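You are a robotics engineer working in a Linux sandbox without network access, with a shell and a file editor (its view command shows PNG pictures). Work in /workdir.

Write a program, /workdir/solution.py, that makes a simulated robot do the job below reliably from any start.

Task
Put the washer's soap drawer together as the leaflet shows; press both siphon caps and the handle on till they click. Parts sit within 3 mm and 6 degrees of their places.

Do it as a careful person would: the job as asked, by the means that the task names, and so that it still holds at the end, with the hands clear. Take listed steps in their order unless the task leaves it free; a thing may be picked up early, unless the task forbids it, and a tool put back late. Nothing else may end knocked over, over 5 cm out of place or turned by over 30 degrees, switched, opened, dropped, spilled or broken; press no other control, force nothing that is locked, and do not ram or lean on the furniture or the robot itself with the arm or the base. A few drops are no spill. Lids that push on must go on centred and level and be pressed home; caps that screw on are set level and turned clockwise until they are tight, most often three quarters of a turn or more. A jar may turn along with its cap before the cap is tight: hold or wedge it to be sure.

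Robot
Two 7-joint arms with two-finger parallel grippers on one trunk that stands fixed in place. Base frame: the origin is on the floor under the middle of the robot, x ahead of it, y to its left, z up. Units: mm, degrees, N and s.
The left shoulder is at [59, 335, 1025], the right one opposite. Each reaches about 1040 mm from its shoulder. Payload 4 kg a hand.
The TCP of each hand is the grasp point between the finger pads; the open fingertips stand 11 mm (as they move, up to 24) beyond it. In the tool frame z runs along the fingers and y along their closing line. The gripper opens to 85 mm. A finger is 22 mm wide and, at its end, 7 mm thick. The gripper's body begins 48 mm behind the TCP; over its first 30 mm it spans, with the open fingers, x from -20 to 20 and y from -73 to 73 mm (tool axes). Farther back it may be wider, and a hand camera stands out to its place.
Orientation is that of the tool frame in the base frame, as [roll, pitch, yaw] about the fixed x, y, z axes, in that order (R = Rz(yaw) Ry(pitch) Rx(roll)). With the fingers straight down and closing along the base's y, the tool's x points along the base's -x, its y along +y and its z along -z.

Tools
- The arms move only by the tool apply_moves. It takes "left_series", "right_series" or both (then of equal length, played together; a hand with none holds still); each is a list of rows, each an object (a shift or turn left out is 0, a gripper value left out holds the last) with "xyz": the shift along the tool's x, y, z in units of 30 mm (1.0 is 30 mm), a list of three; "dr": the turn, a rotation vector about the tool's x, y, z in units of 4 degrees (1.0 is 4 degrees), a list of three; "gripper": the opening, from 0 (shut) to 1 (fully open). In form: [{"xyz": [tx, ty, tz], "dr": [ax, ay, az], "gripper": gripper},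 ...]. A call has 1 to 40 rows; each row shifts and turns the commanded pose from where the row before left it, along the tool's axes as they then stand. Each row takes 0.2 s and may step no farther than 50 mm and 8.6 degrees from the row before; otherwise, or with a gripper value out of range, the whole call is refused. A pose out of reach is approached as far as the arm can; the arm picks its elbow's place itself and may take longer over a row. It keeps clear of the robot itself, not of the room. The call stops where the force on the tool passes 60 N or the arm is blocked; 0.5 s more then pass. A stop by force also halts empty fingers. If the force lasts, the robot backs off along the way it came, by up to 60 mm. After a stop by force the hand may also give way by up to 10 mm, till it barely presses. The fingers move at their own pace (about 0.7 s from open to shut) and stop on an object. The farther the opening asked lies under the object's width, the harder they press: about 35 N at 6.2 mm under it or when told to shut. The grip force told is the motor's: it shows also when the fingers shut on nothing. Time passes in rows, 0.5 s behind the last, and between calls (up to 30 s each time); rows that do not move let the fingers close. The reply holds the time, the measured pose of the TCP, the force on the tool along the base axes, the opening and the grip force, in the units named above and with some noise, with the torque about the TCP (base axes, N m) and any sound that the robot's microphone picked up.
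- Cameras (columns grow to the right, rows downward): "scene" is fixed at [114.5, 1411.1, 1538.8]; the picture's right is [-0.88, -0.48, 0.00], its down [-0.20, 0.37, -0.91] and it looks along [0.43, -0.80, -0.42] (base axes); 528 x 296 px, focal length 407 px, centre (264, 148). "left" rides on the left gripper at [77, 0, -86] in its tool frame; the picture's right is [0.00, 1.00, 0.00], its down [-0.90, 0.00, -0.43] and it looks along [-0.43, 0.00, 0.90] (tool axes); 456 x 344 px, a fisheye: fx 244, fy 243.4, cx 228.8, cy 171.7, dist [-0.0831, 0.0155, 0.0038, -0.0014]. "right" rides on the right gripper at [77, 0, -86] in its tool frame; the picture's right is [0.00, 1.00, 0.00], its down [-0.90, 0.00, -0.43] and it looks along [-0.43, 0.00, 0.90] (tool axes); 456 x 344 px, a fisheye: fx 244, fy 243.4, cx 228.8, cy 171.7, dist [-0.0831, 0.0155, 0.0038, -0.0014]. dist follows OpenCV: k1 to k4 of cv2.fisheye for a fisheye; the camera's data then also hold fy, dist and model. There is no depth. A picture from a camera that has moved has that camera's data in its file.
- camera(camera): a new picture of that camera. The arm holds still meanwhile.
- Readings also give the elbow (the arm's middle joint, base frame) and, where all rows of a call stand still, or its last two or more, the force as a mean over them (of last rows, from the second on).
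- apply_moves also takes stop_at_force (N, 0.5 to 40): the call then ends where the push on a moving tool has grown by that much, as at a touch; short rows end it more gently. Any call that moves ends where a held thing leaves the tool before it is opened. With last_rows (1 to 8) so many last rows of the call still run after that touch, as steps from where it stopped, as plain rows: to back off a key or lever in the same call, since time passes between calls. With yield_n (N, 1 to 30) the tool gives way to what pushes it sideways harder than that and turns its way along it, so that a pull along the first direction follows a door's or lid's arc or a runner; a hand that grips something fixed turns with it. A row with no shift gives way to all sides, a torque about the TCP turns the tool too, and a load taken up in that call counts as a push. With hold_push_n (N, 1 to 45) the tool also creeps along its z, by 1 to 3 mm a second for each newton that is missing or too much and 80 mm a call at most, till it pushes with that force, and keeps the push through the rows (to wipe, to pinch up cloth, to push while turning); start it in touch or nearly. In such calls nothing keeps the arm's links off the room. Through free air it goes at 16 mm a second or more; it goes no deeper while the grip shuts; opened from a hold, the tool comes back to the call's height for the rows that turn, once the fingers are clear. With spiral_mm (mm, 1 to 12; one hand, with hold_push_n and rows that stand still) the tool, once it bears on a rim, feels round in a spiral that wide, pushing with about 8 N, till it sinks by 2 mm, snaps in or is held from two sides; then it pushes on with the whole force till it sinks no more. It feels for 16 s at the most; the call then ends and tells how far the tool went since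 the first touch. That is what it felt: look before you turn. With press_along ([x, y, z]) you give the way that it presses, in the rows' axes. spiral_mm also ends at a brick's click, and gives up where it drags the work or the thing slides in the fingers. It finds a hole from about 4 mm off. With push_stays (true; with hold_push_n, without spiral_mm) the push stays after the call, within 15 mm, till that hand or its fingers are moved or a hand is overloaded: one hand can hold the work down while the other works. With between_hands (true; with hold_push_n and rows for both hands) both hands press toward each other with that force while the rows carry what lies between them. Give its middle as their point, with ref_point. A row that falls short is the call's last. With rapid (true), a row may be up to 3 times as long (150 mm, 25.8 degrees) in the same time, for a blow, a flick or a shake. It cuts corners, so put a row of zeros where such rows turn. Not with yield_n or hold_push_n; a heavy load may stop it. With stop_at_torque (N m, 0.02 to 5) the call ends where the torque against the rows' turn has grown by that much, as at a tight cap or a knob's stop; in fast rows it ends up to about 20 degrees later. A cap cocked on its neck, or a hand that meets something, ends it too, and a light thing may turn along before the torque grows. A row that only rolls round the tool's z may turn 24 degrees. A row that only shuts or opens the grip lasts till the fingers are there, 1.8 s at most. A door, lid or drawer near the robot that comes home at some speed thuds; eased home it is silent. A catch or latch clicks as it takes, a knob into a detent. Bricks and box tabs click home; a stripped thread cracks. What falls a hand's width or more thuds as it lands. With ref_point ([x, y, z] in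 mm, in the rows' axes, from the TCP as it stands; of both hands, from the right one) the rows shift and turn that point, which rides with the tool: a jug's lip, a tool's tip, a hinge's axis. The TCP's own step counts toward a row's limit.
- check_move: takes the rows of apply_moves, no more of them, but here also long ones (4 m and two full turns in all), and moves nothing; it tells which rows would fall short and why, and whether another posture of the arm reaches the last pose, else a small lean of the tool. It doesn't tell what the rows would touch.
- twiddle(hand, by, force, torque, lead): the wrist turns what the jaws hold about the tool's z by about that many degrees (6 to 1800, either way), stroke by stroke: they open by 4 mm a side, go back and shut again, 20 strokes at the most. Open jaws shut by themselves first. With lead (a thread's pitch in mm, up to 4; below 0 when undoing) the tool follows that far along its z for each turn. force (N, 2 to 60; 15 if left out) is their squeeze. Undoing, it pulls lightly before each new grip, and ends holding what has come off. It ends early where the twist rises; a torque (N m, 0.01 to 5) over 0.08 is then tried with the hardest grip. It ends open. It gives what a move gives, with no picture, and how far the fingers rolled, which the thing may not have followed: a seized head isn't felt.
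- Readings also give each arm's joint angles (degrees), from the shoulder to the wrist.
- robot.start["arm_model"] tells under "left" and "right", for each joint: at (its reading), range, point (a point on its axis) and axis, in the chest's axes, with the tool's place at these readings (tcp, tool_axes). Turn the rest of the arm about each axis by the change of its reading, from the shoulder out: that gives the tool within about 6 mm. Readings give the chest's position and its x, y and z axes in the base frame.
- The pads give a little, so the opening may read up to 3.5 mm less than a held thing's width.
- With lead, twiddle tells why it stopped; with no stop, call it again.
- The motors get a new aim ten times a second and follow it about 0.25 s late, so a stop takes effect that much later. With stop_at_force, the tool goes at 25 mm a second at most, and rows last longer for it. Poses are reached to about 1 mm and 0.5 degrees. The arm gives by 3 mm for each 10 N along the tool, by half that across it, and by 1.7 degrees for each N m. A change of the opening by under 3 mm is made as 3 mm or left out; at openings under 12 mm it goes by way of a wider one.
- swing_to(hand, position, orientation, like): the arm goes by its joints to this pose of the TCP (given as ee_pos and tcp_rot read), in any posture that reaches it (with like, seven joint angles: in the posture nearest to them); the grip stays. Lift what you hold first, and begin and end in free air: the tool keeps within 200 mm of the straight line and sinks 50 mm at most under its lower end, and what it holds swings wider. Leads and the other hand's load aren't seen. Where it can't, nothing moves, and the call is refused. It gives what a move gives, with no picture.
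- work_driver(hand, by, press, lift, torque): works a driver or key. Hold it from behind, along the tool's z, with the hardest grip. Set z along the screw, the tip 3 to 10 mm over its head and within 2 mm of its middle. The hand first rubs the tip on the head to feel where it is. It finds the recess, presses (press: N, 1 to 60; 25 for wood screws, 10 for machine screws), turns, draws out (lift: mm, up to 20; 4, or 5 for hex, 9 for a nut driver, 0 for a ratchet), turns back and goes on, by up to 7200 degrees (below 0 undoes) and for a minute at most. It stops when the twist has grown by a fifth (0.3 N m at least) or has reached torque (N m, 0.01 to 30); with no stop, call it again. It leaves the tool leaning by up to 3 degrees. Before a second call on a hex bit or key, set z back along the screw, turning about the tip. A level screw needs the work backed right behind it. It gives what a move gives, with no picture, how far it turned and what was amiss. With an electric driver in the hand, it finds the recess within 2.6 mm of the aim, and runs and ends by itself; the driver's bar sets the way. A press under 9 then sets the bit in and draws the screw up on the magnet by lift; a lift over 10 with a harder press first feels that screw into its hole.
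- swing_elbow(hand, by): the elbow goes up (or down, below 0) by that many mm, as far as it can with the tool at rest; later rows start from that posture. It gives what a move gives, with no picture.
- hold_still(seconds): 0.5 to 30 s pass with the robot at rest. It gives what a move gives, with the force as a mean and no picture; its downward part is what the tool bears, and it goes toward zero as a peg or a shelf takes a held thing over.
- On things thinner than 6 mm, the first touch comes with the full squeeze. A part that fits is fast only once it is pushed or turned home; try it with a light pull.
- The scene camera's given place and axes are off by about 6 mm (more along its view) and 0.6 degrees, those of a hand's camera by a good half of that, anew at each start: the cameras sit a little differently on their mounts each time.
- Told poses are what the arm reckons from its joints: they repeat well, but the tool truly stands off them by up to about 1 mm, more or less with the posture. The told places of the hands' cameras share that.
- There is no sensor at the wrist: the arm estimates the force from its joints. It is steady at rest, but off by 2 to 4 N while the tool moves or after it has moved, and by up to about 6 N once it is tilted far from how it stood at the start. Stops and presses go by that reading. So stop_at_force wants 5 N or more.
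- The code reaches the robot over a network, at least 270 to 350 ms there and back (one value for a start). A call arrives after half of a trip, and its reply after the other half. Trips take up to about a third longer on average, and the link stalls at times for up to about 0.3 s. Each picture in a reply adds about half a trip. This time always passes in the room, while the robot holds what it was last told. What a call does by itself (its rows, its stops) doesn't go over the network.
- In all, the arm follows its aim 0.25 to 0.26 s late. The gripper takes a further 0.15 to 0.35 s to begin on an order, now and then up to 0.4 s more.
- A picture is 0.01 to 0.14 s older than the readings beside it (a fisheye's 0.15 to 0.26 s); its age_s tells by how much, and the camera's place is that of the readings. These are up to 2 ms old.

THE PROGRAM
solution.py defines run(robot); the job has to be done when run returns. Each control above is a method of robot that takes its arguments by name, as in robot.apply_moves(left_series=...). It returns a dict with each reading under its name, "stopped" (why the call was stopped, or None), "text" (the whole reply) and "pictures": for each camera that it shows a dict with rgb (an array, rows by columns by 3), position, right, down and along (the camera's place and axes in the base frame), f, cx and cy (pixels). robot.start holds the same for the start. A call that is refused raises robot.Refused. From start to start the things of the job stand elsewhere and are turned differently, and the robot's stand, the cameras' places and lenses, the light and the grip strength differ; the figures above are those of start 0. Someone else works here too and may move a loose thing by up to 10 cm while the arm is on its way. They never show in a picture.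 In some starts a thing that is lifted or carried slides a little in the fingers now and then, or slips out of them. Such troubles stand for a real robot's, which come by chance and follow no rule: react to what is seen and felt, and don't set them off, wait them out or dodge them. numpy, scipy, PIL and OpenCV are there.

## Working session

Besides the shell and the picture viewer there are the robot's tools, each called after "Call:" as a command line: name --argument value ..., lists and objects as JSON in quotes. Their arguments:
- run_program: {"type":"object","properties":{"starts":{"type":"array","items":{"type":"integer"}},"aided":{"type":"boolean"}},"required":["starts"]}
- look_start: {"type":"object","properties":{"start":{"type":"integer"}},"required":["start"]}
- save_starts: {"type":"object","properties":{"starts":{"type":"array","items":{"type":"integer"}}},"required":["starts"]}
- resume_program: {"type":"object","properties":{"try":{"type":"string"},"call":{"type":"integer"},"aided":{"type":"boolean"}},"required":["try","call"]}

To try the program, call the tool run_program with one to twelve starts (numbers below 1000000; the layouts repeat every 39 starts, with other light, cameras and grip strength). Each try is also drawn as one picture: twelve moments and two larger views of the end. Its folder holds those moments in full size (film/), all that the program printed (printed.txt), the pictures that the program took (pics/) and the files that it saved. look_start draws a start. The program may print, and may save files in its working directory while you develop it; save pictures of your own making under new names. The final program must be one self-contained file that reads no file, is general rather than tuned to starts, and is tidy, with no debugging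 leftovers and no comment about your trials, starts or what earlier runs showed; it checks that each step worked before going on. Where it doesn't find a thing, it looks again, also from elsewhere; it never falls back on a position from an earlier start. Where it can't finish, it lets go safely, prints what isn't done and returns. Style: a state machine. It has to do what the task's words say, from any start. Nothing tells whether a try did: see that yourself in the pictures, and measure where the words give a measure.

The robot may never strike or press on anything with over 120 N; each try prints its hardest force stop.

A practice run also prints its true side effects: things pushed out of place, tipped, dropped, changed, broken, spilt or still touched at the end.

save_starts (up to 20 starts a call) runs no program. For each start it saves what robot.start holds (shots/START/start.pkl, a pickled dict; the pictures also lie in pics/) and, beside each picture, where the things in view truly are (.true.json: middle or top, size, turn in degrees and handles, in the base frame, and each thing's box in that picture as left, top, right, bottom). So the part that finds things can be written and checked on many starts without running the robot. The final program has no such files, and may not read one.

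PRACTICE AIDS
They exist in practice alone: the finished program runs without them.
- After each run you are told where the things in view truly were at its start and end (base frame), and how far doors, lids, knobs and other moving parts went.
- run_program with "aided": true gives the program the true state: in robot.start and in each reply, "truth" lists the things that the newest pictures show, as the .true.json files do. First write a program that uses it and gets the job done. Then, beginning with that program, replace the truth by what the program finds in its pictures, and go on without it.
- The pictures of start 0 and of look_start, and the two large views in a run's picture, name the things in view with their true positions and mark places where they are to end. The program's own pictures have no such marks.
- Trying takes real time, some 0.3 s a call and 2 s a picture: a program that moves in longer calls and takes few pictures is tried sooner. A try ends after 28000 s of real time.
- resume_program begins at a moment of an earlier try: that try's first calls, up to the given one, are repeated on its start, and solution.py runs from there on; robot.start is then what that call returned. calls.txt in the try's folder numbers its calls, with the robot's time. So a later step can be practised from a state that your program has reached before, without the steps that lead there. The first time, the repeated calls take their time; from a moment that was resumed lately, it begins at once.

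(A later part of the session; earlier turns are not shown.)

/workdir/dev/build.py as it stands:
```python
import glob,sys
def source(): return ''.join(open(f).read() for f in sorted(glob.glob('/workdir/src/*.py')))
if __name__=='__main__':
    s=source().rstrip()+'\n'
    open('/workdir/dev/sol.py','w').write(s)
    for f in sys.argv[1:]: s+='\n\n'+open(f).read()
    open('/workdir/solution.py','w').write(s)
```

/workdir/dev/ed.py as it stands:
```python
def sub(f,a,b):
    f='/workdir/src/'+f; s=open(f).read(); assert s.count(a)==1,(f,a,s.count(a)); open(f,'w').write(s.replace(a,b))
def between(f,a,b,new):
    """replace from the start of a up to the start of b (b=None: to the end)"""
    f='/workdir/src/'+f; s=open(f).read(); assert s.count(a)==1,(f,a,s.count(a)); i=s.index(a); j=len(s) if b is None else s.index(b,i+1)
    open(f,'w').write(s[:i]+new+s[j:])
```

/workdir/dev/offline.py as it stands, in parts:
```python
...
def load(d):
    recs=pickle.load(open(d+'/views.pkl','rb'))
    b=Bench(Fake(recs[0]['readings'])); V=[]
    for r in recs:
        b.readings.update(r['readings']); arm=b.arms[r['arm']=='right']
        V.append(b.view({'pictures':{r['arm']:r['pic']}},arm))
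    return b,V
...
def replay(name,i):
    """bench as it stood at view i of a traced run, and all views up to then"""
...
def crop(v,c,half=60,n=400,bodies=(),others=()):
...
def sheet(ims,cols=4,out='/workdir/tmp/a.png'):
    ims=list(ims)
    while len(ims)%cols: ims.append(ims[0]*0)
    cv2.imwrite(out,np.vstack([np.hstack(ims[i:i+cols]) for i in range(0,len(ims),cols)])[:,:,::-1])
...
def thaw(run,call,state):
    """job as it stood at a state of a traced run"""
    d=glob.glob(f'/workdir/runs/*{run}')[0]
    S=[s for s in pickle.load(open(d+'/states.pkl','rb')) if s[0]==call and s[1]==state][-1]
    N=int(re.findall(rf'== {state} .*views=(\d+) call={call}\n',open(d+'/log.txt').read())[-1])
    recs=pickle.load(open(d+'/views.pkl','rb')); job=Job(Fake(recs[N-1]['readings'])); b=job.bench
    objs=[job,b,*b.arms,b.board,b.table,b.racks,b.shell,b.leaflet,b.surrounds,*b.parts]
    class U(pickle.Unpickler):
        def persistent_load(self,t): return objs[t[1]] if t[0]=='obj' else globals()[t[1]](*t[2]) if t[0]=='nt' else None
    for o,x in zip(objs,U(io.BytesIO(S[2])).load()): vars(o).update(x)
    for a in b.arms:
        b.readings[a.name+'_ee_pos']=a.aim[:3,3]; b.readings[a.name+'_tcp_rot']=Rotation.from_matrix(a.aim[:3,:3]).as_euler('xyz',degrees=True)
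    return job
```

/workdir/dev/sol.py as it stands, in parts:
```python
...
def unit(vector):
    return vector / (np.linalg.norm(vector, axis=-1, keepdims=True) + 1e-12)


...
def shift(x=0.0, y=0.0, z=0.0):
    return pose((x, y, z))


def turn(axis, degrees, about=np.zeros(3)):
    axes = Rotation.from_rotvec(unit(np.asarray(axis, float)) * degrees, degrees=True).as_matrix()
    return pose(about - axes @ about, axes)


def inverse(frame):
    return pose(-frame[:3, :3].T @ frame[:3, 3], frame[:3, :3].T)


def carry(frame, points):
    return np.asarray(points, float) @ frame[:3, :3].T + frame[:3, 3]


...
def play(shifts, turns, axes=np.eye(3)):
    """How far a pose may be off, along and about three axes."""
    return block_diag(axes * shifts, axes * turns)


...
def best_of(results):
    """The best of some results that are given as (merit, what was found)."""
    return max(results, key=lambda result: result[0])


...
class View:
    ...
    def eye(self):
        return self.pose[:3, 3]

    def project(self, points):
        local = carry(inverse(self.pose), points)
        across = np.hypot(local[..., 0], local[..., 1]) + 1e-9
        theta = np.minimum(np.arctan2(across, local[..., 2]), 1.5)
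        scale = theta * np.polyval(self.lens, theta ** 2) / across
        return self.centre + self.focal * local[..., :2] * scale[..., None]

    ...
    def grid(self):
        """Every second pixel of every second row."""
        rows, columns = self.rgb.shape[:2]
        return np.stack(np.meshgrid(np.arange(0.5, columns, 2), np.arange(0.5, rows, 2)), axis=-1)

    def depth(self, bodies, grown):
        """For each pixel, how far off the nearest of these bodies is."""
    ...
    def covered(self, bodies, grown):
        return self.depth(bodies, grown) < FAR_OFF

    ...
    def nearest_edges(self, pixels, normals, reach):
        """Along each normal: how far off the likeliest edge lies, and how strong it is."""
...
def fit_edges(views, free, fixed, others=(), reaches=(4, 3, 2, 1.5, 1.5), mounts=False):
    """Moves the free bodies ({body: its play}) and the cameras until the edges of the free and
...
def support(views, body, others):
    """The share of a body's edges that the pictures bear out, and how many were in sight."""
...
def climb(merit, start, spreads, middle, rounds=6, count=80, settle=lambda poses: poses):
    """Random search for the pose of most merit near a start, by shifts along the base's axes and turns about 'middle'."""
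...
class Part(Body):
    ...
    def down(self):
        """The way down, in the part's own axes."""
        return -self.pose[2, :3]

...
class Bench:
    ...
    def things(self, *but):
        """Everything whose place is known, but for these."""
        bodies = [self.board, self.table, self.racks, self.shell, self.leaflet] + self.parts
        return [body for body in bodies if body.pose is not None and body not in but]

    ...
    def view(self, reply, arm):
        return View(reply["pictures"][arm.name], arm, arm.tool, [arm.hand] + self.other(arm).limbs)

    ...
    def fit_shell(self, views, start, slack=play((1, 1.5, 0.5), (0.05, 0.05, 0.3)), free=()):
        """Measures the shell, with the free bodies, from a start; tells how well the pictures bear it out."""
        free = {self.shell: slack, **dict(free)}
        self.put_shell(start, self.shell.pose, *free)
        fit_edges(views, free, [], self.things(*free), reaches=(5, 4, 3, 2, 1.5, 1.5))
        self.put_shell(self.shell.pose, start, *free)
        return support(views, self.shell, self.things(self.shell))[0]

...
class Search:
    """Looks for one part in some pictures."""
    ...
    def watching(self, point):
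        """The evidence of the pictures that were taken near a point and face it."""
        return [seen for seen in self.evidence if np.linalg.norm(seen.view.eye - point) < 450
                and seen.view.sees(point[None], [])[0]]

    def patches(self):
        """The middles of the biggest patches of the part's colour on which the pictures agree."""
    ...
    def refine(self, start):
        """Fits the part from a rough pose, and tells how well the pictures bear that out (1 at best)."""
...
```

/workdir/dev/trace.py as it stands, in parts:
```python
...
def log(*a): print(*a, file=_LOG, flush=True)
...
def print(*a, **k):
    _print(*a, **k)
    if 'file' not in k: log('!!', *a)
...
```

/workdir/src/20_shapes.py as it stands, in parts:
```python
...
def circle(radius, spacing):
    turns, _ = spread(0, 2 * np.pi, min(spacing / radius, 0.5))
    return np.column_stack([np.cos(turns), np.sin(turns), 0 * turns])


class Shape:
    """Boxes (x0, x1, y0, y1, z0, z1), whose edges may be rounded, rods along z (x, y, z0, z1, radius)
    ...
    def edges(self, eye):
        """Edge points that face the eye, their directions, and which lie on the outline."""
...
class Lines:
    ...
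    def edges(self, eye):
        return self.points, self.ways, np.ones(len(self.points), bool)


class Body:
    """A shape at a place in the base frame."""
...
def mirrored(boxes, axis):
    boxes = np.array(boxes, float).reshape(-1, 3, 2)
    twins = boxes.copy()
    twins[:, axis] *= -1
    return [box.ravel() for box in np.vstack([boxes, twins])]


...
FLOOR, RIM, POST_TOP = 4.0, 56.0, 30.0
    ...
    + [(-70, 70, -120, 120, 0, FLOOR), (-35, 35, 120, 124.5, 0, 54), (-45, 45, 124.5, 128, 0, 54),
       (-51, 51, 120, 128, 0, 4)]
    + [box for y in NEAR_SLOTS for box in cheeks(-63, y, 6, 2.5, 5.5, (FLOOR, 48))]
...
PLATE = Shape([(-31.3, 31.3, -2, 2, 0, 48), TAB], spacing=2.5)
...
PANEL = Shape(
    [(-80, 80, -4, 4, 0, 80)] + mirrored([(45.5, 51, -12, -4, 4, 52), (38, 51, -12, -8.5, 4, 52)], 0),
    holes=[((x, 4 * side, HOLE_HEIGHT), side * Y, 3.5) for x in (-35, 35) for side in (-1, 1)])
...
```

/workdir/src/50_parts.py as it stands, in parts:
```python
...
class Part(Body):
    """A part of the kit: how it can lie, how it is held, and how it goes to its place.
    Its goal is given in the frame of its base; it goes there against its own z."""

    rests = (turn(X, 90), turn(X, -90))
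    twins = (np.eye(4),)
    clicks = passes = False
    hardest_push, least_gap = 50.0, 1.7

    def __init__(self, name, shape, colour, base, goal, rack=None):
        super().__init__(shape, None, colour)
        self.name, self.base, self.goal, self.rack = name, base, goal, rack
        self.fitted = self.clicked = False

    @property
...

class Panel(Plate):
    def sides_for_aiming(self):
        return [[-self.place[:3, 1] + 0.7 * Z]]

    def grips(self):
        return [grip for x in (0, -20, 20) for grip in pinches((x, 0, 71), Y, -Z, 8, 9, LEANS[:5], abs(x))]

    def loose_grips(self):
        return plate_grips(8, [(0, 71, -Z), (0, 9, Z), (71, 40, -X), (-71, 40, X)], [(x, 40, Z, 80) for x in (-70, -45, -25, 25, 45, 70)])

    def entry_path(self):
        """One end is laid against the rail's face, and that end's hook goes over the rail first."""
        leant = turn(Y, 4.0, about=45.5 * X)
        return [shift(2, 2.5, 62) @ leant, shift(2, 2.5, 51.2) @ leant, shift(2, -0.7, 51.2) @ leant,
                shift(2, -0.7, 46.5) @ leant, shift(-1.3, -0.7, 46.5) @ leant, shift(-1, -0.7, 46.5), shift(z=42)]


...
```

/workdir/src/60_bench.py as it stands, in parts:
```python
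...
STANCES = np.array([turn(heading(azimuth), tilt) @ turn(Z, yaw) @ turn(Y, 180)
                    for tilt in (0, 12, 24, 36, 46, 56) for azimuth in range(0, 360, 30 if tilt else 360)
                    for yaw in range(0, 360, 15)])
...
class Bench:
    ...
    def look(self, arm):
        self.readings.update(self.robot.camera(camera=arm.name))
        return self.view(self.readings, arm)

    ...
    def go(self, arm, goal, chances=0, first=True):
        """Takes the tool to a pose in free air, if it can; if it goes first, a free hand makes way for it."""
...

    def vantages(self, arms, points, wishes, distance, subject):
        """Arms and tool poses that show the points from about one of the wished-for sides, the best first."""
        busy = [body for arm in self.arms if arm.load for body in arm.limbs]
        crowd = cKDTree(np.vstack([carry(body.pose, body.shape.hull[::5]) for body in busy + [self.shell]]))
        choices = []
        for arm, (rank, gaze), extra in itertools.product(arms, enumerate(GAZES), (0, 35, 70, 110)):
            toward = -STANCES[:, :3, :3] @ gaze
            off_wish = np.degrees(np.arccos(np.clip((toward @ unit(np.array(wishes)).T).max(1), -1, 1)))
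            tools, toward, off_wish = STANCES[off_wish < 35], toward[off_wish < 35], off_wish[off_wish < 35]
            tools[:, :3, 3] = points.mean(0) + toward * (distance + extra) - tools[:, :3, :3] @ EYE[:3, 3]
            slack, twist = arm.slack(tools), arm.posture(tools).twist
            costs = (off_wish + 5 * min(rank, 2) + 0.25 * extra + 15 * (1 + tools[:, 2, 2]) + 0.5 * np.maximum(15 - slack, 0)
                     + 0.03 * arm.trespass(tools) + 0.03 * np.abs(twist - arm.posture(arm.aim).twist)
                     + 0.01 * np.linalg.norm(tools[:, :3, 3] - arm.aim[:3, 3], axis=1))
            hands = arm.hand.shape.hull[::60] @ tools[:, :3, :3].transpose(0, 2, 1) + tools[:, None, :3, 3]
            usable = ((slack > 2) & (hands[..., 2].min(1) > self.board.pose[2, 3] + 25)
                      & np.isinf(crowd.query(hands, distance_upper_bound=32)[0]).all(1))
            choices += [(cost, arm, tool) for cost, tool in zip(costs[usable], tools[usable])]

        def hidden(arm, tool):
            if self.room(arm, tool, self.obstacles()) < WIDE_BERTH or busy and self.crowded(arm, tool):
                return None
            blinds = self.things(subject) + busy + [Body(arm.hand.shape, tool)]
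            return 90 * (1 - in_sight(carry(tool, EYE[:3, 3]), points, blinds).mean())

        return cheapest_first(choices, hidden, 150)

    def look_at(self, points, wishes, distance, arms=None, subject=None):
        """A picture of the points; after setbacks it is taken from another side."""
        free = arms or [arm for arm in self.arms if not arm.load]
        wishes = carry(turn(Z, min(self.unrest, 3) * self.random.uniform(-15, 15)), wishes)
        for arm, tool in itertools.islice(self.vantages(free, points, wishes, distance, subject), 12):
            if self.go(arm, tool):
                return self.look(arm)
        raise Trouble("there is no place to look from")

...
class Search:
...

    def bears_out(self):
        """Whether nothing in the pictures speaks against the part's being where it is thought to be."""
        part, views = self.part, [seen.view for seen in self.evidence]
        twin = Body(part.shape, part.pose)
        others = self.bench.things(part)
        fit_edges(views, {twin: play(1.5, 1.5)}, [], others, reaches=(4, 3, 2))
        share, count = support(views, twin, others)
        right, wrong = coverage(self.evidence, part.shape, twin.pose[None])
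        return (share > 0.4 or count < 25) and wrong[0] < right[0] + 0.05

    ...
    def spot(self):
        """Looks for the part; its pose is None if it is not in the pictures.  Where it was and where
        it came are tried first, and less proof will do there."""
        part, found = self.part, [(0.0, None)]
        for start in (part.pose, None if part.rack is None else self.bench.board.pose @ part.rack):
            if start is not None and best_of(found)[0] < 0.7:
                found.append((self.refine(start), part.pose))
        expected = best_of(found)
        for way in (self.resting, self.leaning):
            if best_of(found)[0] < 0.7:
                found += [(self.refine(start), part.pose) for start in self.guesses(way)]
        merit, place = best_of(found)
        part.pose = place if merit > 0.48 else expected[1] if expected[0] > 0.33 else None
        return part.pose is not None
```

View /workdir/tmp/a.png

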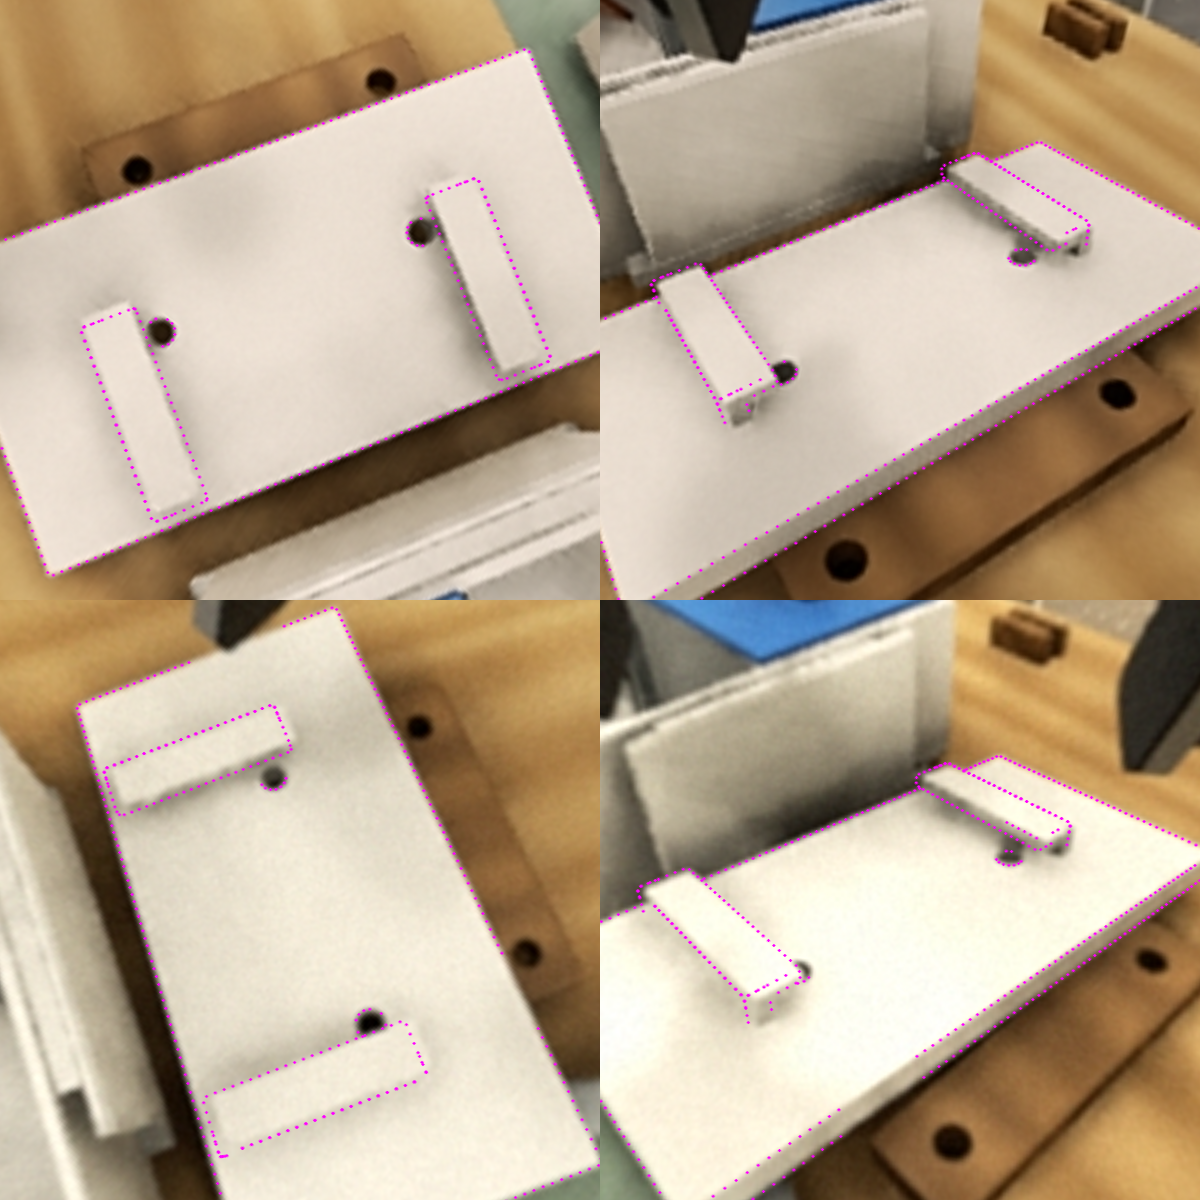

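```bash
cd /workdir/dev; export OMP_NUM_THREADS=1 OPENBLAS_NUM_THREADS=1; cat > e.py <<'E'
from offline import *
C=[]
for run,last,idx,a in (('044_start80',144,(140,141,142,143),X),('044_start80',145,(144,145),X),('044_start67',187,(183,184,185,186),X),('044_start67',190,(189,190),X),('044_start66',126,(122,123,124,125),Z),('044_start66',136,(135,136),Z)):
    b,V=replay(run,last); p=b.parts[8]; W=[V[i] for i in idx]; P=p.pose
    p.pose=P@turn(a,180,40*Z); p.shape=Shape([(-80,80,-4,4,0,80)],holes=PANEL.holes); fit_edges(W,{p:play(2,2)},[],b.things(p),reaches=(3,2,1.5,1.5)); C.append((b,W,p.pose))
def score(q):
    xi,xo,z0,z1,d,web,fl=q; sh=Shape([(-80,80,-4,4,0,80)]+mirrored([(web,xo,-d,-4,z0,z1),(xi,xo,-d,-fl,z0,z1)],0),spacing=2); t=[]
    for b,W,P in C:
        p=Body(sh,P)
        for v in W:
            pts,nr=v.edges(p,[p]); m=pts[:,1]<-4.5
            if m.any():
                dd,s=v.nearest_edges(v.project(carry(P,pts[m])),nr[m],2); t.append(np.exp(-(dd/0.7)**2)*(s>4))
    return np.concatenate(t).mean()
q=np.array([38,51,4,52,12,45.5,8.5]); best=score(q); print(best)
for step in (1,1,0.5,0.5,0.25):
    for i in range(7):
        for sg in (1,-1):
            while True:
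                r=q.copy(); r[i]+=sg*step; s=score(r)
                if s>best+0.002: q,best=r,s
                else: break
    print(q,round(best,3))
E
python3 e.py
```

```text
0.24211631720055277
[39.  50.   6.  54.  12.  45.5 10.5] 0.588
[39.  50.   6.  54.  12.  45.5 10.5] 0.588
[38.5 50.   6.  54.  12.  45.5 11.5] 0.635
[38.5 50.   6.  54.  12.  45.5 11.5] 0.635
[38.5  50.    5.75 54.   12.   45.5  11.5 ] 0.637
```

```bash
cd /workdir/dev; export OMP_NUM_THREADS=1 OPENBLAS_NUM_THREADS=1; cat > e.py <<'E'
from offline import *
C=[]; ims=[]
for run,last,idx in (('044_start80',145,(140,141,142,143,144,145)),('044_start67',190,(183,184,185,186,189,190)),('044_start66',136,(122,123,124,125,135,136))):
    b,V=replay(run,last); W=[V[i] for i in idx]; b.fit_shell(W,b.shell.pose); C.append((b,W))
    c=carry(b.shell.pose,(0,125,28)); ims+=[crop(v,c,70,450,[b.shell],b.things(b.shell)) for v in W if unit(v.eye-c)[1]>0.45][:2]
sheet(ims,3)
def score(q):
    xw,top,y0,y1,foot,xf=q; sh=Shape([(-70,70,116,120,0,RIM),(-35,35,120,y0,0,top),(-xw,xw,y0,y1,0,top),(-xf,xf,120,y1,0,foot)],spacing=2); t=[]
    for b,W in C:
        p=Body(sh,b.shell.pose)
        for v in W:
            pts,nr=v.edges(p,[p]+b.things(b.shell)); m=pts[:,1]>120.5
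            if m.any():
                dd,s=v.nearest_edges(v.project(carry(p.pose,pts[m])),nr[m],2); t.append(np.exp(-(dd/0.7)**2)*(s>4))
    return np.concatenate(t).mean()
q=np.array([45,54,124.5,128,4,51]); best=score(q); print(best)
for step in (1,1,0.5,0.5):
    for i in range(6):
        for sg in (1,-1):
            while True:
                r=q.copy(); r[i]+=sg*step; s=score(r)
                if s>best+0.002: q,best=r,s
                else: break
    print(q,round(best,3))
E
python3 e.py
```

```text
0.693095189703543
[ 45.   55.  124.5 128.    4.   52. ] 0.717
[ 45.   55.  124.5 128.    5.   52. ] 0.72
[ 45.   54.5 124.5 128.    5.   52. ] 0.728
[ 45.   54.5 124.5 128.    5.   52. ] 0.728
```

View /workdir/tmp/a.png

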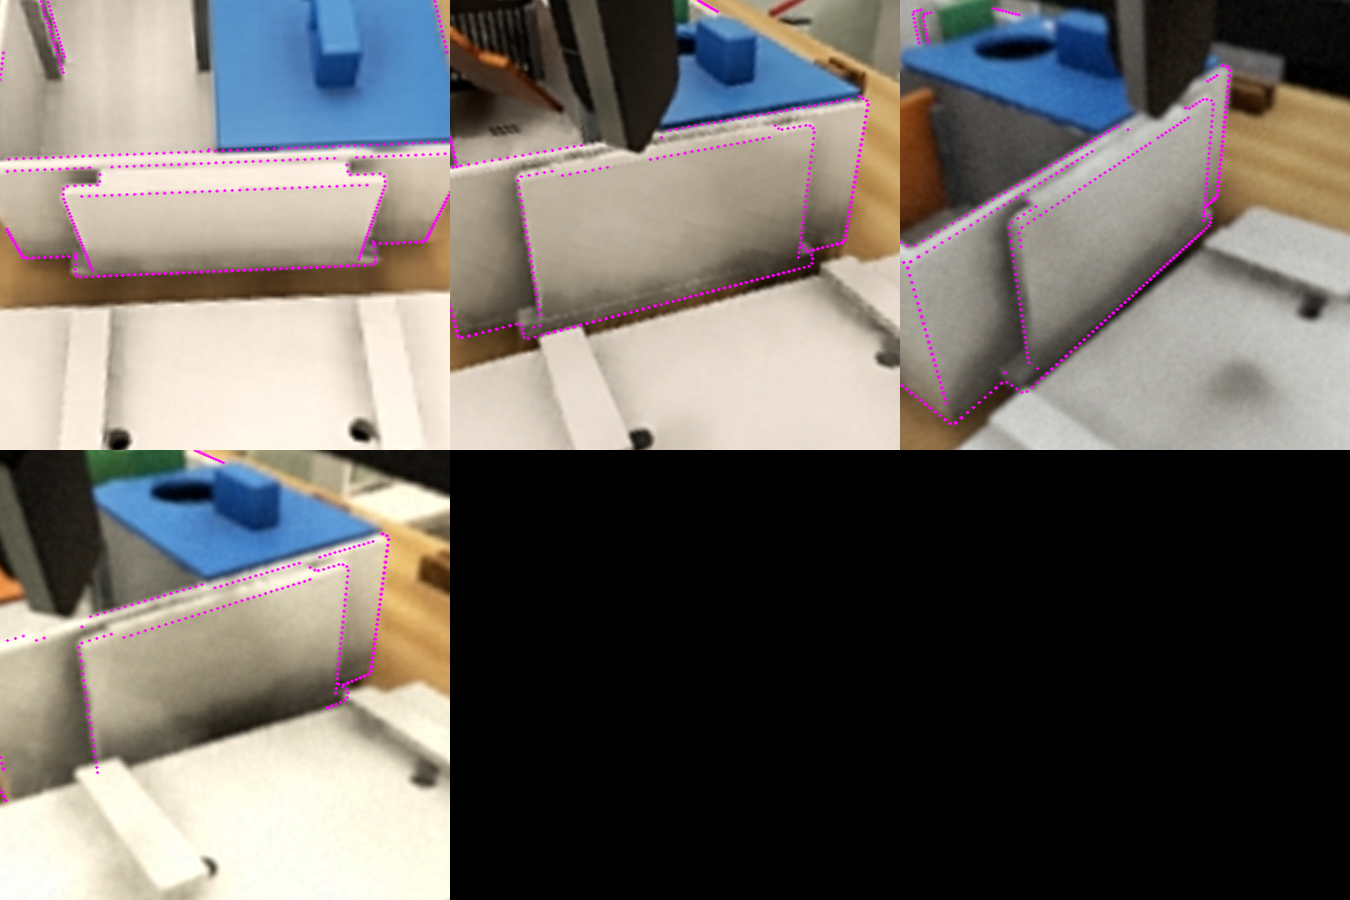

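```bash
cd /workdir/dev; export OMP_NUM_THREADS=1 OPENBLAS_NUM_THREADS=1; cat > e1.py <<'E'
import sys; sys.path.insert(0,'/workdir/dev')
from ed import *
sub('20_shapes.py','mirrored([(45.5, 51, -12, -4, 4, 52), (38, 51, -12, -8.5, 4, 52)], 0)','mirrored([(45.5, 50, -12, -4, 6, 54), (38.5, 50, -12, -8.5, 6, 54)], 0)')
sub('20_shapes.py','(-51, 51, 120, 128, 0, 4)','(-52, 52, 120, 128, 0, 5.5)')
sub('50_parts.py','''        return [shift(2, 2.5, 62) @ leant, shift(2, 2.5, 51.2) @ leant, shift(2, -0.7, 51.2) @ leant,
                shift(2, -0.7, 46.5) @ leant, shift(-1.3, -0.7, 46.5) @ leant, shift(-1, -0.7, 46.5), shift(z=42)]''','''        return [shift(2, 2.5, 62) @ leant, shift(2, 2.5, 50.8) @ leant, shift(2, -0.7, 50.8) @ leant,
                shift(2, -0.7, 45.5) @ leant, shift(-1.3, -0.7, 45.5) @ leant, shift(-1, -0.7, 45.5), shift(z=41)]''')
E
python3 e1.py; cat > e.py <<'E'
from offline import *
for run,last,idx in (('044_start80',144,(140,141,142,143)),('044_start80',145,(144,145)),('044_start67',187,(183,184,185,186)),('044_start67',190,(189,190)),('044_start66',126,(122,123,124,125)),('044_start66',136,(135,136))):
    b,V=replay(run,last); p=b.parts[8]; W=[V[i] for i in idx]; P=p.pose; S=Search(b,p,W); out=[]
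    for f in [np.eye(4)]+[turn(a,180,40*Z) for a in (X,Y,Z)]:
        m=S.refine(P@f); s,c=support(W,p,b.things(p)); out.append(f'{m:.2f} {s:.2f} {c} net {c*(s-0.3):.0f}')
    print(run,' | '.join(out))
E
python3 e.py; grep -n "spot front panel True" ../runs/044_start{63,65,78,79,82,83,84}/log.txt | grep -v "True \[\(50\|49\|51\)\.[0-9], \(299\|300\|301\)" | cut -c9-200
```

```text
044_start80 0.84 0.84 920 net 495 | 0.87 0.87 1597 net 910 | 0.71 0.95 923 net 596 | 0.70 0.70 1588 net 636
044_start80 0.79 0.79 583 net 283 | 0.93 0.93 909 net 574 | 0.73 0.97 584 net 393 | 0.73 0.73 929 net 401
044_start67 0.86 0.86 886 net 497 | 0.80 0.80 1528 net 765 | 0.70 0.93 887 net 560 | 0.68 0.68 1552 net 583
044_start67 0.74 0.74 515 net 226 | 0.82 0.82 856 net 443 | 0.53 0.53 515 net 120 | 0.65 0.65 869 net 307
044_start66 0.71 0.94 870 net 558 | 0.52 0.70 1523 net 605 | 0.69 0.91 871 net 535 | 0.62 0.83 1533 net 817
044_start66 0.71 0.95 543 net 353 | 0.55 0.74 891 net 389 | 0.70 0.93 542 net 341 | 0.69 0.92 869 net 539
044_start63/log.txt:429:  spot front panel True [49.0, 175.7, 18.0] [0.0, -1.0, 0.03] [0.68, 0.68, 0.48, 0.68, 0.89, 0.68, 0.68, 0.51] [-0.2, -0.5, 0.9] [119, 120, 121, 122]
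044_start65/log.txt:533:  spot front panel True [83.9, 198.3, 26.9] [-0.2, -0.98, 0.05] [0.4, 0.49, 0.6, 0.34, 0.42, 0.6, 0.46, 0.4] [0.6, 0.2, -6.7] [146, 147, 148, 149]
044_start65/log.txt:537:  spot front panel True [84.1, 198.5, 27.6] [-0.2, -0.98, -0.0] [0.78] [0.8, 0.5, -5.9] [156, 157]
044_start82/log.txt:560:  spot front panel True [40.9, 168.9, 13.2] [0.06, -1.0, 0.02] [0.12, 0.0, 0.95, 0.57, 0.88, 0.94, 0.57, 0.88] [0.8, 0.5, 1.8] [195, 196, 197, 198]
044_start83/log.txt:439:  spot front panel True [27.7, 149.1, 18.3] [-0.15, -0.99, 0.02] [0.0, 0.0, 0.96, 0.96, 0.96, 0.34, 0.53, 0.53] [-0.4, 0.4, -0.0] [152, 153, 154, 155]
044_start83/log.txt:442:  spot front panel True [27.4, 149.1, 18.2] [-0.16, -0.99, 0.02] [0.99] [-0.7, 0.4, -0.1] [156, 157]
044_start84/log.txt:466:  spot front panel True [67.0, 161.4, 11.7] [0.0, -0.97, 0.26] [0.0, 0.0, 0.96, 0.9, 0.96, 0.59, 0.96, 0.2] [-0.7, -0.3, 0.4] [135, 136, 137, 138]
```

```bash
cd /workdir/dev; export OMP_NUM_THREADS=1 OPENBLAS_NUM_THREADS=1; cat > e.py <<'E'
from offline import *
for last,idx in ((52,range(49,53)),(62,range(53,63))):
    b,V=replay('044_start81',last); p=b.parts[2]; W=[V[i] for i in idx]; S=Search(b,p,W)
    T=[t for t in b.readings['truth'] if 'long' in t['name']]
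    print('truth',[carry(inverse(b.board.pose),t['centre']).round() for t in T], 'patches',[carry(inverse(b.board.pose),s).round().tolist() for s in S.patches()])
    merit=partial(S.merit,S.watching(carry(p.place,p.shape.middle)))
    for rise in (0,15,30,45):
        t0=time.time(); Q=climb(merit,shift(z=rise)@p.place,(6,6,6,5,5,5),p.shape.middle); m=merit(Q[None])[0]; r=S.refine(Q)
        print(rise,round(m,2),carry(inverse(b.board.pose)@Q,p.shape.middle).round(),round(r,2),carry(inverse(b.board.pose),p.middle).round(),p.down.round(2),round(time.time()-t0,1))
    if last==52: sheet([np.repeat(((e.likeness+1)*127).astype(np.uint8)[...,None],3,2) for e in S.evidence],2)
E
python3 e.py
```

```text
truth [array([ 50., -22.,  74.])] patches [[125.0, 187.0, 2.0], [-75.0, 215.0, 14.0]]
0 -0.08 [ 56. -20.  40.] 0.08 [ 55. -20.  41.] [ 0.01 -0.01 -1.  ] 0.4
15 -0.08 [ 49. -17.  41.] 0.08 [ 50. -18.  41.] [ 0.01 -0.01 -1.  ] 0.4
30 -0.08 [ 77. -29.  39.] 0.06 [ 75. -28.  40.] [ 0.02 -0.35 -0.94] 0.4
45 -0.09 [ 59. -11.  65.] 0.31 [ 57. -12.  67.] [-0.21 -0.04 -0.98] 0.4
truth [array([ 50., -22.,  74.])] patches [[-87.0, 211.0, 14.0]]
0 -0.08 [ 56. -20.  40.] 0.16 [ 55. -19.  41.] [-0.03 -0.02 -1.  ] 0.6
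15 -0.08 [ 50. -20.  40.] 0.17 [ 51. -20.  44.] [ 0.01 -0.09 -1.  ] 0.6
30 -0.08 [ 64. -28.  40.] 0.1 [ 61. -26.  42.] [-0.02 -0.26 -0.97] 0.6
45 -0.12 [ 55. -12.  66.] 0.28 [ 56. -12.  67.] [-0.21  0.16 -0.96] 0.6
```

View /workdir/tmp/a.png

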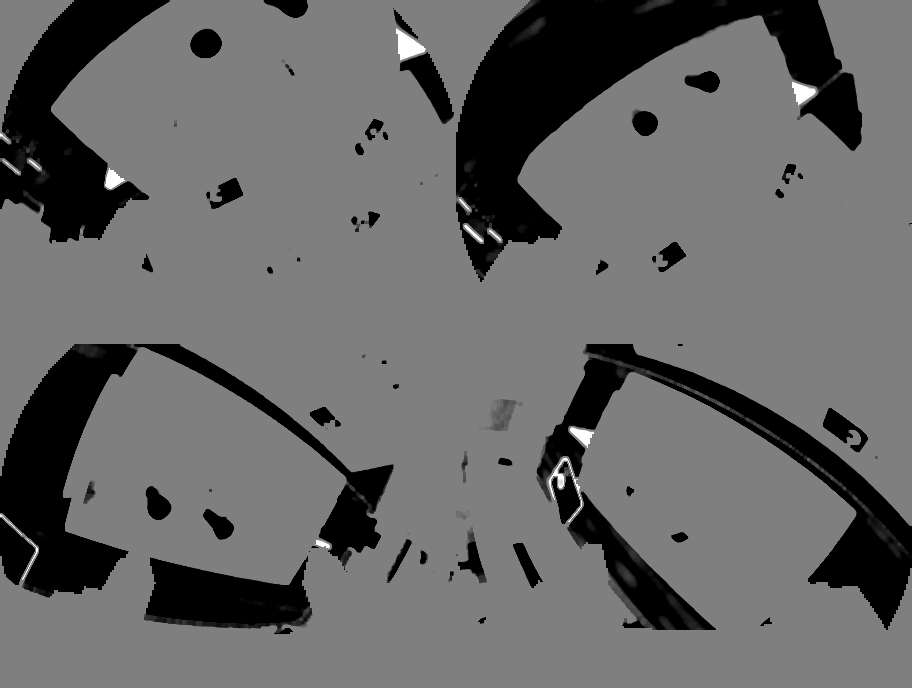

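```bash
cd /workdir/dev; export OMP_NUM_THREADS=1 OPENBLAS_NUM_THREADS=1; cat > e1.py <<'E'
import sys; sys.path.insert(0,'/workdir/dev')
from ed import *
sub('50_parts.py','''    twins = (np.eye(4),)
    clicks = passes = False''','''    twins, lookalikes = (np.eye(4),), ()
    clicks = passes = False''')
sub('50_parts.py','''class Panel(Plate):
''','''class Panel(Plate):
    lookalikes = tuple(turn(axis, 180, about=40 * Z) for axis in (X, Y, Z))

''')
sub('60_bench.py','''        part.pose = place if merit > 0.48 else expected[1] if expected[0] > 0.33 else None
        return part.pose is not None
''','''        part.pose = place if merit > 0.48 else expected[1] if expected[0] > 0.33 else None
        if part.pose is not None and part.pose is not expected[1] and part.lookalikes:
            part.pose = best_of([self.explained(place @ flip) for flip in (np.eye(4), *part.lookalikes)])[1]
        return part.pose is not None
''')
sub('60_bench.py','''    def bears_out(self):''','''    def explained(self, start):
        """How many more edge points than by chance the part accounts for, and its pose, when it is fitted from a start."""
        self.refine(start)
        share, count = support([seen.view for seen in self.watching(self.part.middle)], self.part, self.bench.things(self.part))
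        return count * (share - 0.3), self.part.pose

    def bears_out(self):''')
sub('60_bench.py','''    def vantages(self, arms, points, wishes, distance, subject):
        """Arms and tool poses that show the points from about one of the wished-for sides, the best first."""''','''    def vantages(self, arms, points, wishes, leeway, distance, subject):
        """Arms and tool poses that show the points from near one of the wished-for sides, the best first."""''')
sub('60_bench.py','STANCES[off_wish < 35], toward[off_wish < 35], off_wish[off_wish < 35]','(values[off_wish < leeway] for values in (STANCES, toward, off_wish))')
sub('60_bench.py','''        for arm, tool in itertools.islice(self.vantages(free, points, wishes, distance, subject), 12):
            if self.go(arm, tool):
                return self.look(arm)
''','''        for leeway in (35, 110):
            for arm, tool in itertools.islice(self.vantages(free, points, wishes, leeway, distance, subject), 12):
                if self.go(arm, tool):
                    return self.look(arm)
''')
E
python3 e1.py; for s in 64 82; do grep -n "DROP sieve" -A14 ../runs/044_start$s/log.txt | grep "sieve" | grep -v "==" | cut -c1-170; done;  grep -n "spot sieve True" ../runs/044_start*/log.txt | grep -v "True \[-1[45]\.[0-9], -2\(09\|10\|11\)" | awk -F: '{ if (c[$1]++<1) print }' | cut -c9-200
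```

```text
537:## DROP sieve 8 13 [72.5, -122.4, 122.4]
538-!! aim: the sieve was let fall
545-  spot sieve False [72.5, -122.4, 81.0]  [0.0] [104.6, 61.4, 70.1] [141]
550-  spot sieve False None  [0.33, 0.39, 0.27, 0.31, 0.27, 0.31, 0.28, 0.3]  [141, 142, 143, 144]
409:## DROP sieve 8 13 [73.8, -123.1, 122.1]
410-!! aim: the sieve was let fall
414-  spot sieve False [73.8, -123.1, 82.0]  [0.0] [43.0, 58.4, 71.6] [117]
416-  spot sieve False None  [0.0, 0.0, 0.37, 0.36, 0.19, 0.2, 0.2, 0.08]  [117, 118, 119, 120]
044_start63/log.txt:323:  spot sieve True [83.6, -78.1, 26.6] [-0.52, 0.79, 0.33] [0.28, 0.27, 0.73, 0.73, 0.37, 0.35, 0.37, 0.28] [-0.4, -0.3, 0.5] [87, 88, 89, 90]
044_start64/log.txt:595:  spot sieve True [-32.9, -186.8, 13.7] [-0.02, 0.99, 0.16] [0.0, 0.35, 0.29, 0.26, 0.25, 0.33, 0.56] [-0.8, -3.0, 2.7] [155, 156, 157, 158]
044_start65/log.txt:415:  spot sieve True [-9.6, -240.7, 11.2] [0.0, -0.99, 0.14] [0.33, 0.46, 0.63, 0.48, 0.53, 0.49, 0.37, 0.41] [0.2, 3.2, 0.6] [109, 110, 111, 112]
044_start66/log.txt:299:  spot sieve True [-13.5, -212.1, 34.6] [-0.01, -0.0, -1.0] [0.68] [3.0, -2.5, 0.7] [81]
044_start67/log.txt:341:  spot sieve True [-13.4, -210.2, 34.0] [-0.01, 0.0, -1.0] [0.37, 0.36, 0.25, 0.19, 0.28, 0.4, 0.23, 0.3] [0.4, -2.2, -0.6] [116, 117, 118, 119]
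044_start78/log.txt:404:  spot sieve True [26.1, -98.2, 43.0] [0.71, -0.64, -0.3] [0.14, 0.1, 0.53, 0.41, 0.58, 0.47, 0.52, 0.38] [40.9, 114.6, 8.7] [116, 117, 118, 119]
044_start80/log.txt:379:  spot sieve True [-13.5, -209.2, 33.8] [0.01, 0.02, -1.0] [0.12, 0.19, 0.36, 0.35, 0.36, 0.21, 0.26, 0.25] [-0.1, -1.3, -0.7] [103, 104, 105, 106]
044_start83/log.txt:297:  spot sieve True [-14.8, -212.0, 34.0] [-0.0, -0.05, -1.0] [0.64] [0.0, 0.3, -0.2] [114]
044_start84/log.txt:295:  spot sieve True [-16.3, -211.4, 34.6] [-0.0, -0.0, -1.0] [0.88] [0.7, -0.3, 0.4] [87]
```

```bash
cd /workdir/dev; export OMP_NUM_THREADS=1 OPENBLAS_NUM_THREADS=1; cat > e.py <<'E'
from offline import *
ims=[]
for run,last,idx in (('044_start64',154,range(145,155)),('044_start82',130,range(121,131)),('044_start78',119,range(116,120))):
    b,V=replay(run,last); p=b.parts[5]; W=[V[i] for i in idx]; S=Search(b,p,W)
    recs=pickle.load(open(glob.glob(f'/workdir/runs/*{run}')[0]+'/views.pkl','rb'))
    c=np.array([t['centre'] for i in idx for t in recs[i]['readings']['truth'] if 'sieve' in t['name']][-1],float)
    print(run,carry(inverse(b.board.pose),c).round(),[carry(inverse(b.board.pose),s).round().tolist() for s in S.patches()])
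    E=S.watching(c); E=sorted(E,key=lambda e:np.linalg.norm(e.view.eye-c))[:3]
    for e in E:
        ims.append(crop(e.view,c,70,260)); v=copy.copy(e.view); v.rgb=np.repeat(((e.likeness+1)*127)[...,None],3,2); ims.append(crop(v,c,70,260))
sheet(ims,6)
E
python3 e.py
```

```text
044_start64 [ -32. -184.   11.] [[-23.0, -173.0, 2.0], [21.0, -73.0, 2.0], [17.0, -149.0, 2.0], [41.0, 83.0, 14.0]]
044_start82 [  31. -182.   10.] [[29.0, -205.0, 2.0], [25.0, 7.0, 14.0], [49.0, 47.0, 14.0], [-11.0, -181.0, 2.0]]
044_start78 [ -15. -213.   34.] [[-23.0, -213.0, 35.0], [-27.0, -165.0, 2.0], [25.0, -209.0, 14.0], [37.0, -85.0, 35.0]]
```

View /workdir/tmp/a.png

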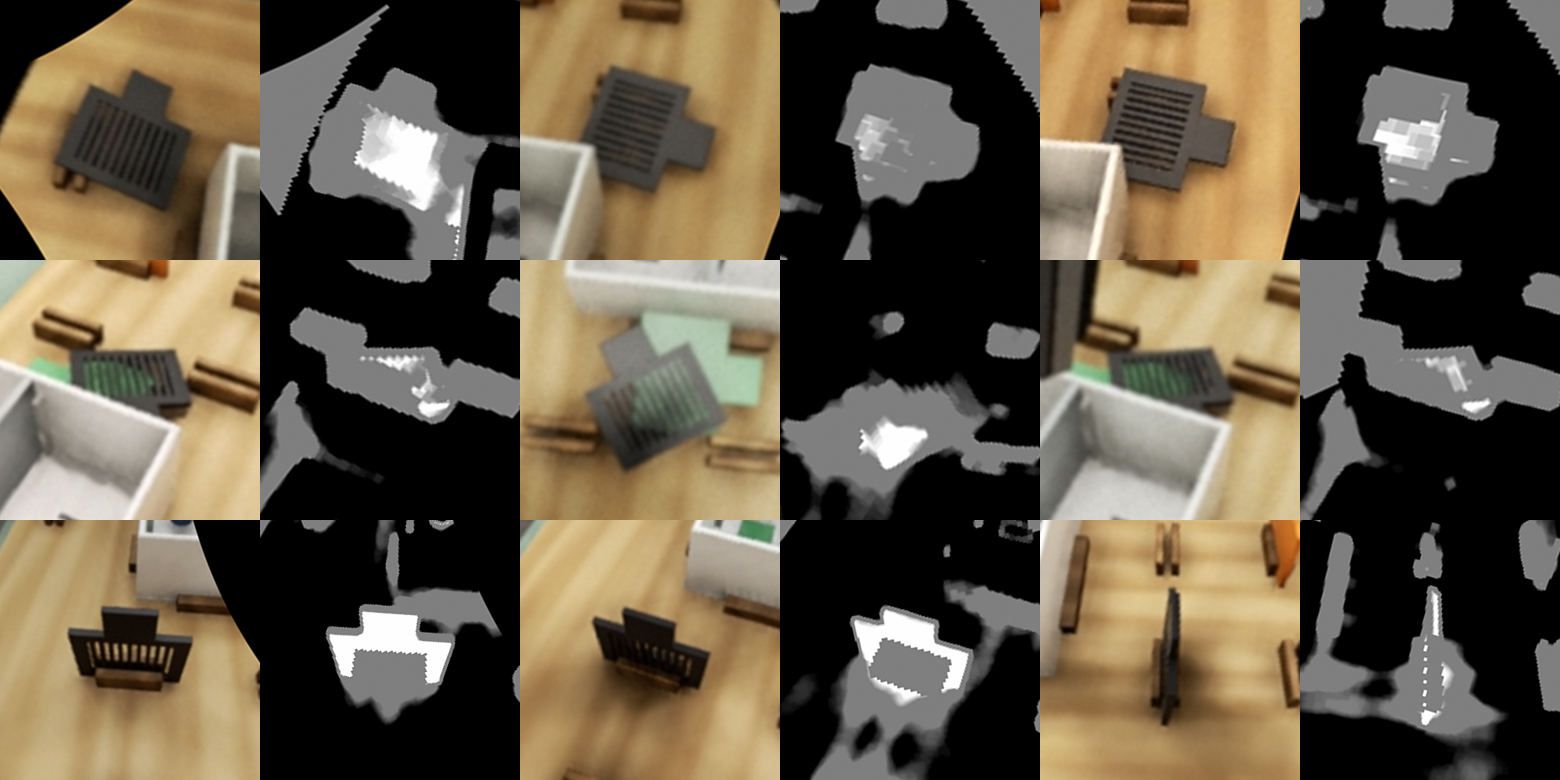

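```bash
cd /workdir/dev; export OMP_NUM_THREADS=1 OPENBLAS_NUM_THREADS=1; cat > e.py <<'E'
from offline import *
import matplotlib; matplotlib.use('Agg'); import matplotlib.pyplot as plt
D={k:[] for k in ('sieve','racks','board','shell','table')}
def add(b,W,p):
    for v in W:
        rgb=cv2.GaussianBlur(v.rgb,(0,0),0.6)/v.arm.white; light=rgb.mean(2); r,g,bl=np.moveaxis(rgb/(3*light[...,None]+0.06),2,0); F=np.dstack([light,r-bl,g-(r+bl)/2])
        known=b.things(); near=v.depth(known,0.0); solid=Body(PLATE,p.pose)
        for k,body in (('sieve',p),('racks',b.racks),('board',b.board),('shell',b.shell)):
            m=(v.depth([body],0.0)<=near+0.01)&(near<400)&~v.blind
            if k!='sieve': m&=~v.covered([solid],2.0)
            m=cv2.erode(m.astype(np.uint8),np.ones((3,3)))>0
            x=F[m]; 
            if k in('board','shell'): x=x[x[:,0]<0.6]
            D[k].append(x[np.random.permutation(len(x))[:250]])
for run,last,idx in (('044_start64',159,range(155,159)),('044_start65',113,range(109,113)),('044_start63',92,range(87,93))):
    b,V=replay(run,last); add(b,[V[i] for i in idx],b.parts[5])
flat=np.vstack(D['sieve']); D['sieve']=[]
for s in (39,40,42,44,46,48,57,60,61,62):
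    L=open(f'/workdir/runs/043_start{s}/log.txt').read(); n=int(re.findall(r'== choose_grip \[sieve\].*views=(\d+)',L)[0])
    b,V=replay(f'043_start{s}',n); add(b,V[n-3:n],b.parts[5])
fig,ax=plt.subplots(1,3,figsize=(16,6))
for a,ks in zip(ax,(('board','racks'),('shell',),())):
    for k in ks: x=np.vstack(D[k]); a.scatter(x[:,0],x[:,1],s=2,label=k)
    x=np.vstack(D['sieve']); a.scatter(x[:,0],x[:,1],s=2,c='k',label='sieve'); a.scatter(flat[:,0],flat[:,1],s=2,c='r',label='flat'); a.set_xlim(0,0.65); a.set_ylim(-0.2,0.5); a.legend(); a.grid()
plt.tight_layout(); plt.savefig('/workdir/tmp/a.png',dpi=85)
E
python3 e.py
```

```text
Traceback (most recent call last):
  File "/workdir/dev/e.py", line 2, in <module>
    import matplotlib; matplotlib.use('Agg'); import matplotlib.pyplot as plt
    ^^^^^^^^^^^^^^^^^
ModuleNotFoundError: No module named 'matplotlib'
```

View /workdir/tmp/a.png

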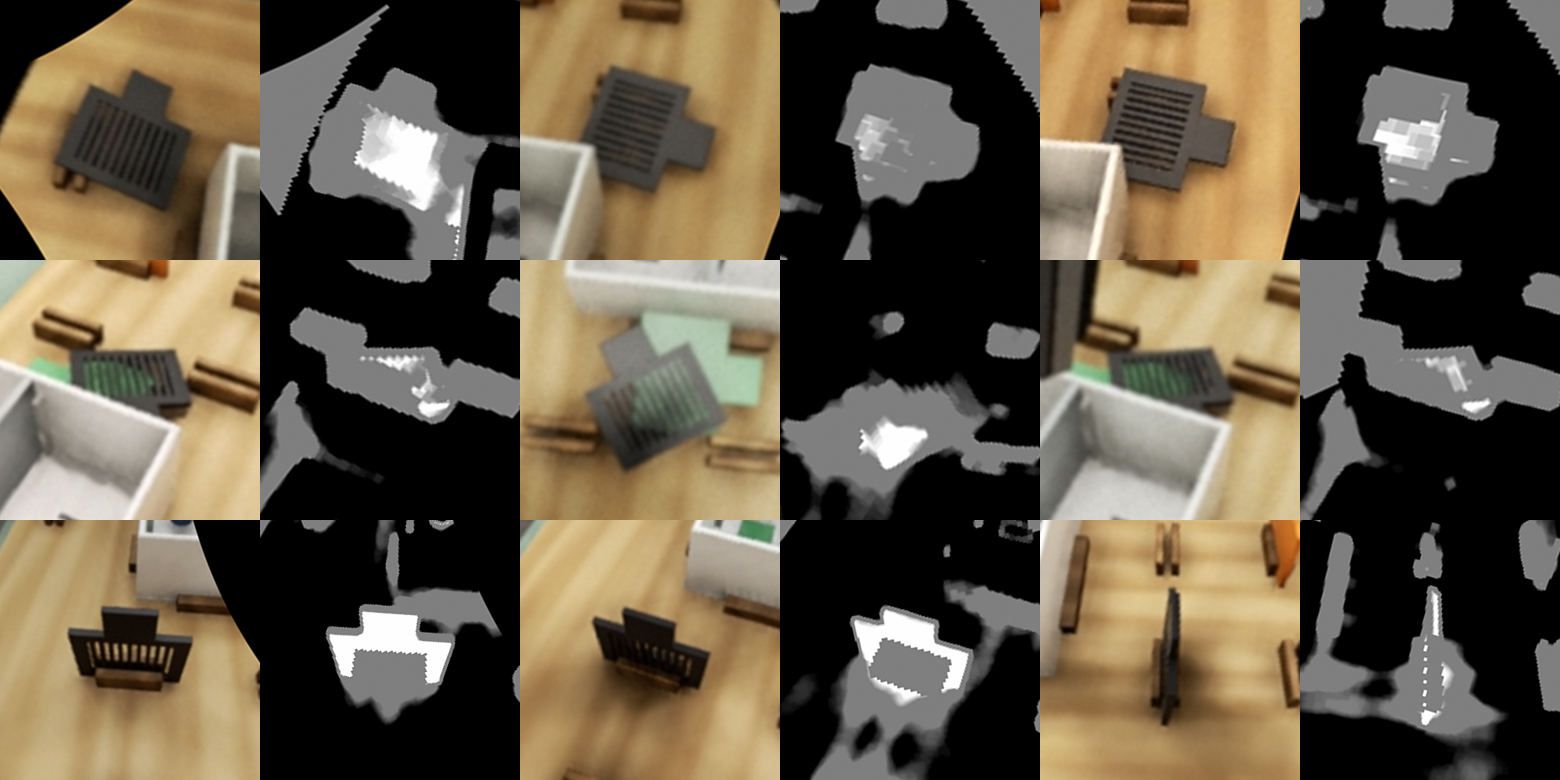

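```bash
cd /workdir/dev; export OMP_NUM_THREADS=1 OPENBLAS_NUM_THREADS=1; python3 - <<'E'
s=open('e.py').read().replace("import matplotlib; matplotlib.use('Agg'); import matplotlib.pyplot as plt\n","")
s=s[:s.index('fig,ax=')]+'''
ims=[]
for ks in ([('board',(230,180,60)),('racks',(120,60,0))],[('shell',(0,120,255))],[('sieve',(0,0,0)),('flat',(255,0,0))]):
    im=np.full((490,455,3),255,np.uint8)
    for g in range(8): cv2.line(im,(g*70,0),(g*70,490),(200,200,200)); cv2.line(im,(0,g*70),(455,g*70),(200,200,200) if g!=5 else (90,90,90))
    for k,c in ks:
        x=flat if k=='flat' else np.vstack(D[k])
        for l,r,_ in x: cv2.circle(im,(int(l*700),int((0.5-r)*700)),1,c,-1)
    ims.append(im)
sheet(ims,3)
'''
open('e.py','w').write(s)
E
python3 e.py
```

```text
Traceback (most recent call last):
  File "/workdir/dev/e.py", line 15, in <module>
    b,V=replay(run,last); add(b,[V[i] for i in idx],b.parts[5])
                          ~~~^^^^^^^^^^^^^^^^^^^^^^^^^^^^^^^^^^
  File "/workdir/dev/e.py", line 8, in add
    m=(v.depth([body],0.0)<=near+0.01)&(near<400)&~v.blind
       ~~~~~~~^^^^^^^^^^^^
  File "<string>", line 457, in depth
AttributeError: 'NoneType' object has no attribute 'tobytes'
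```

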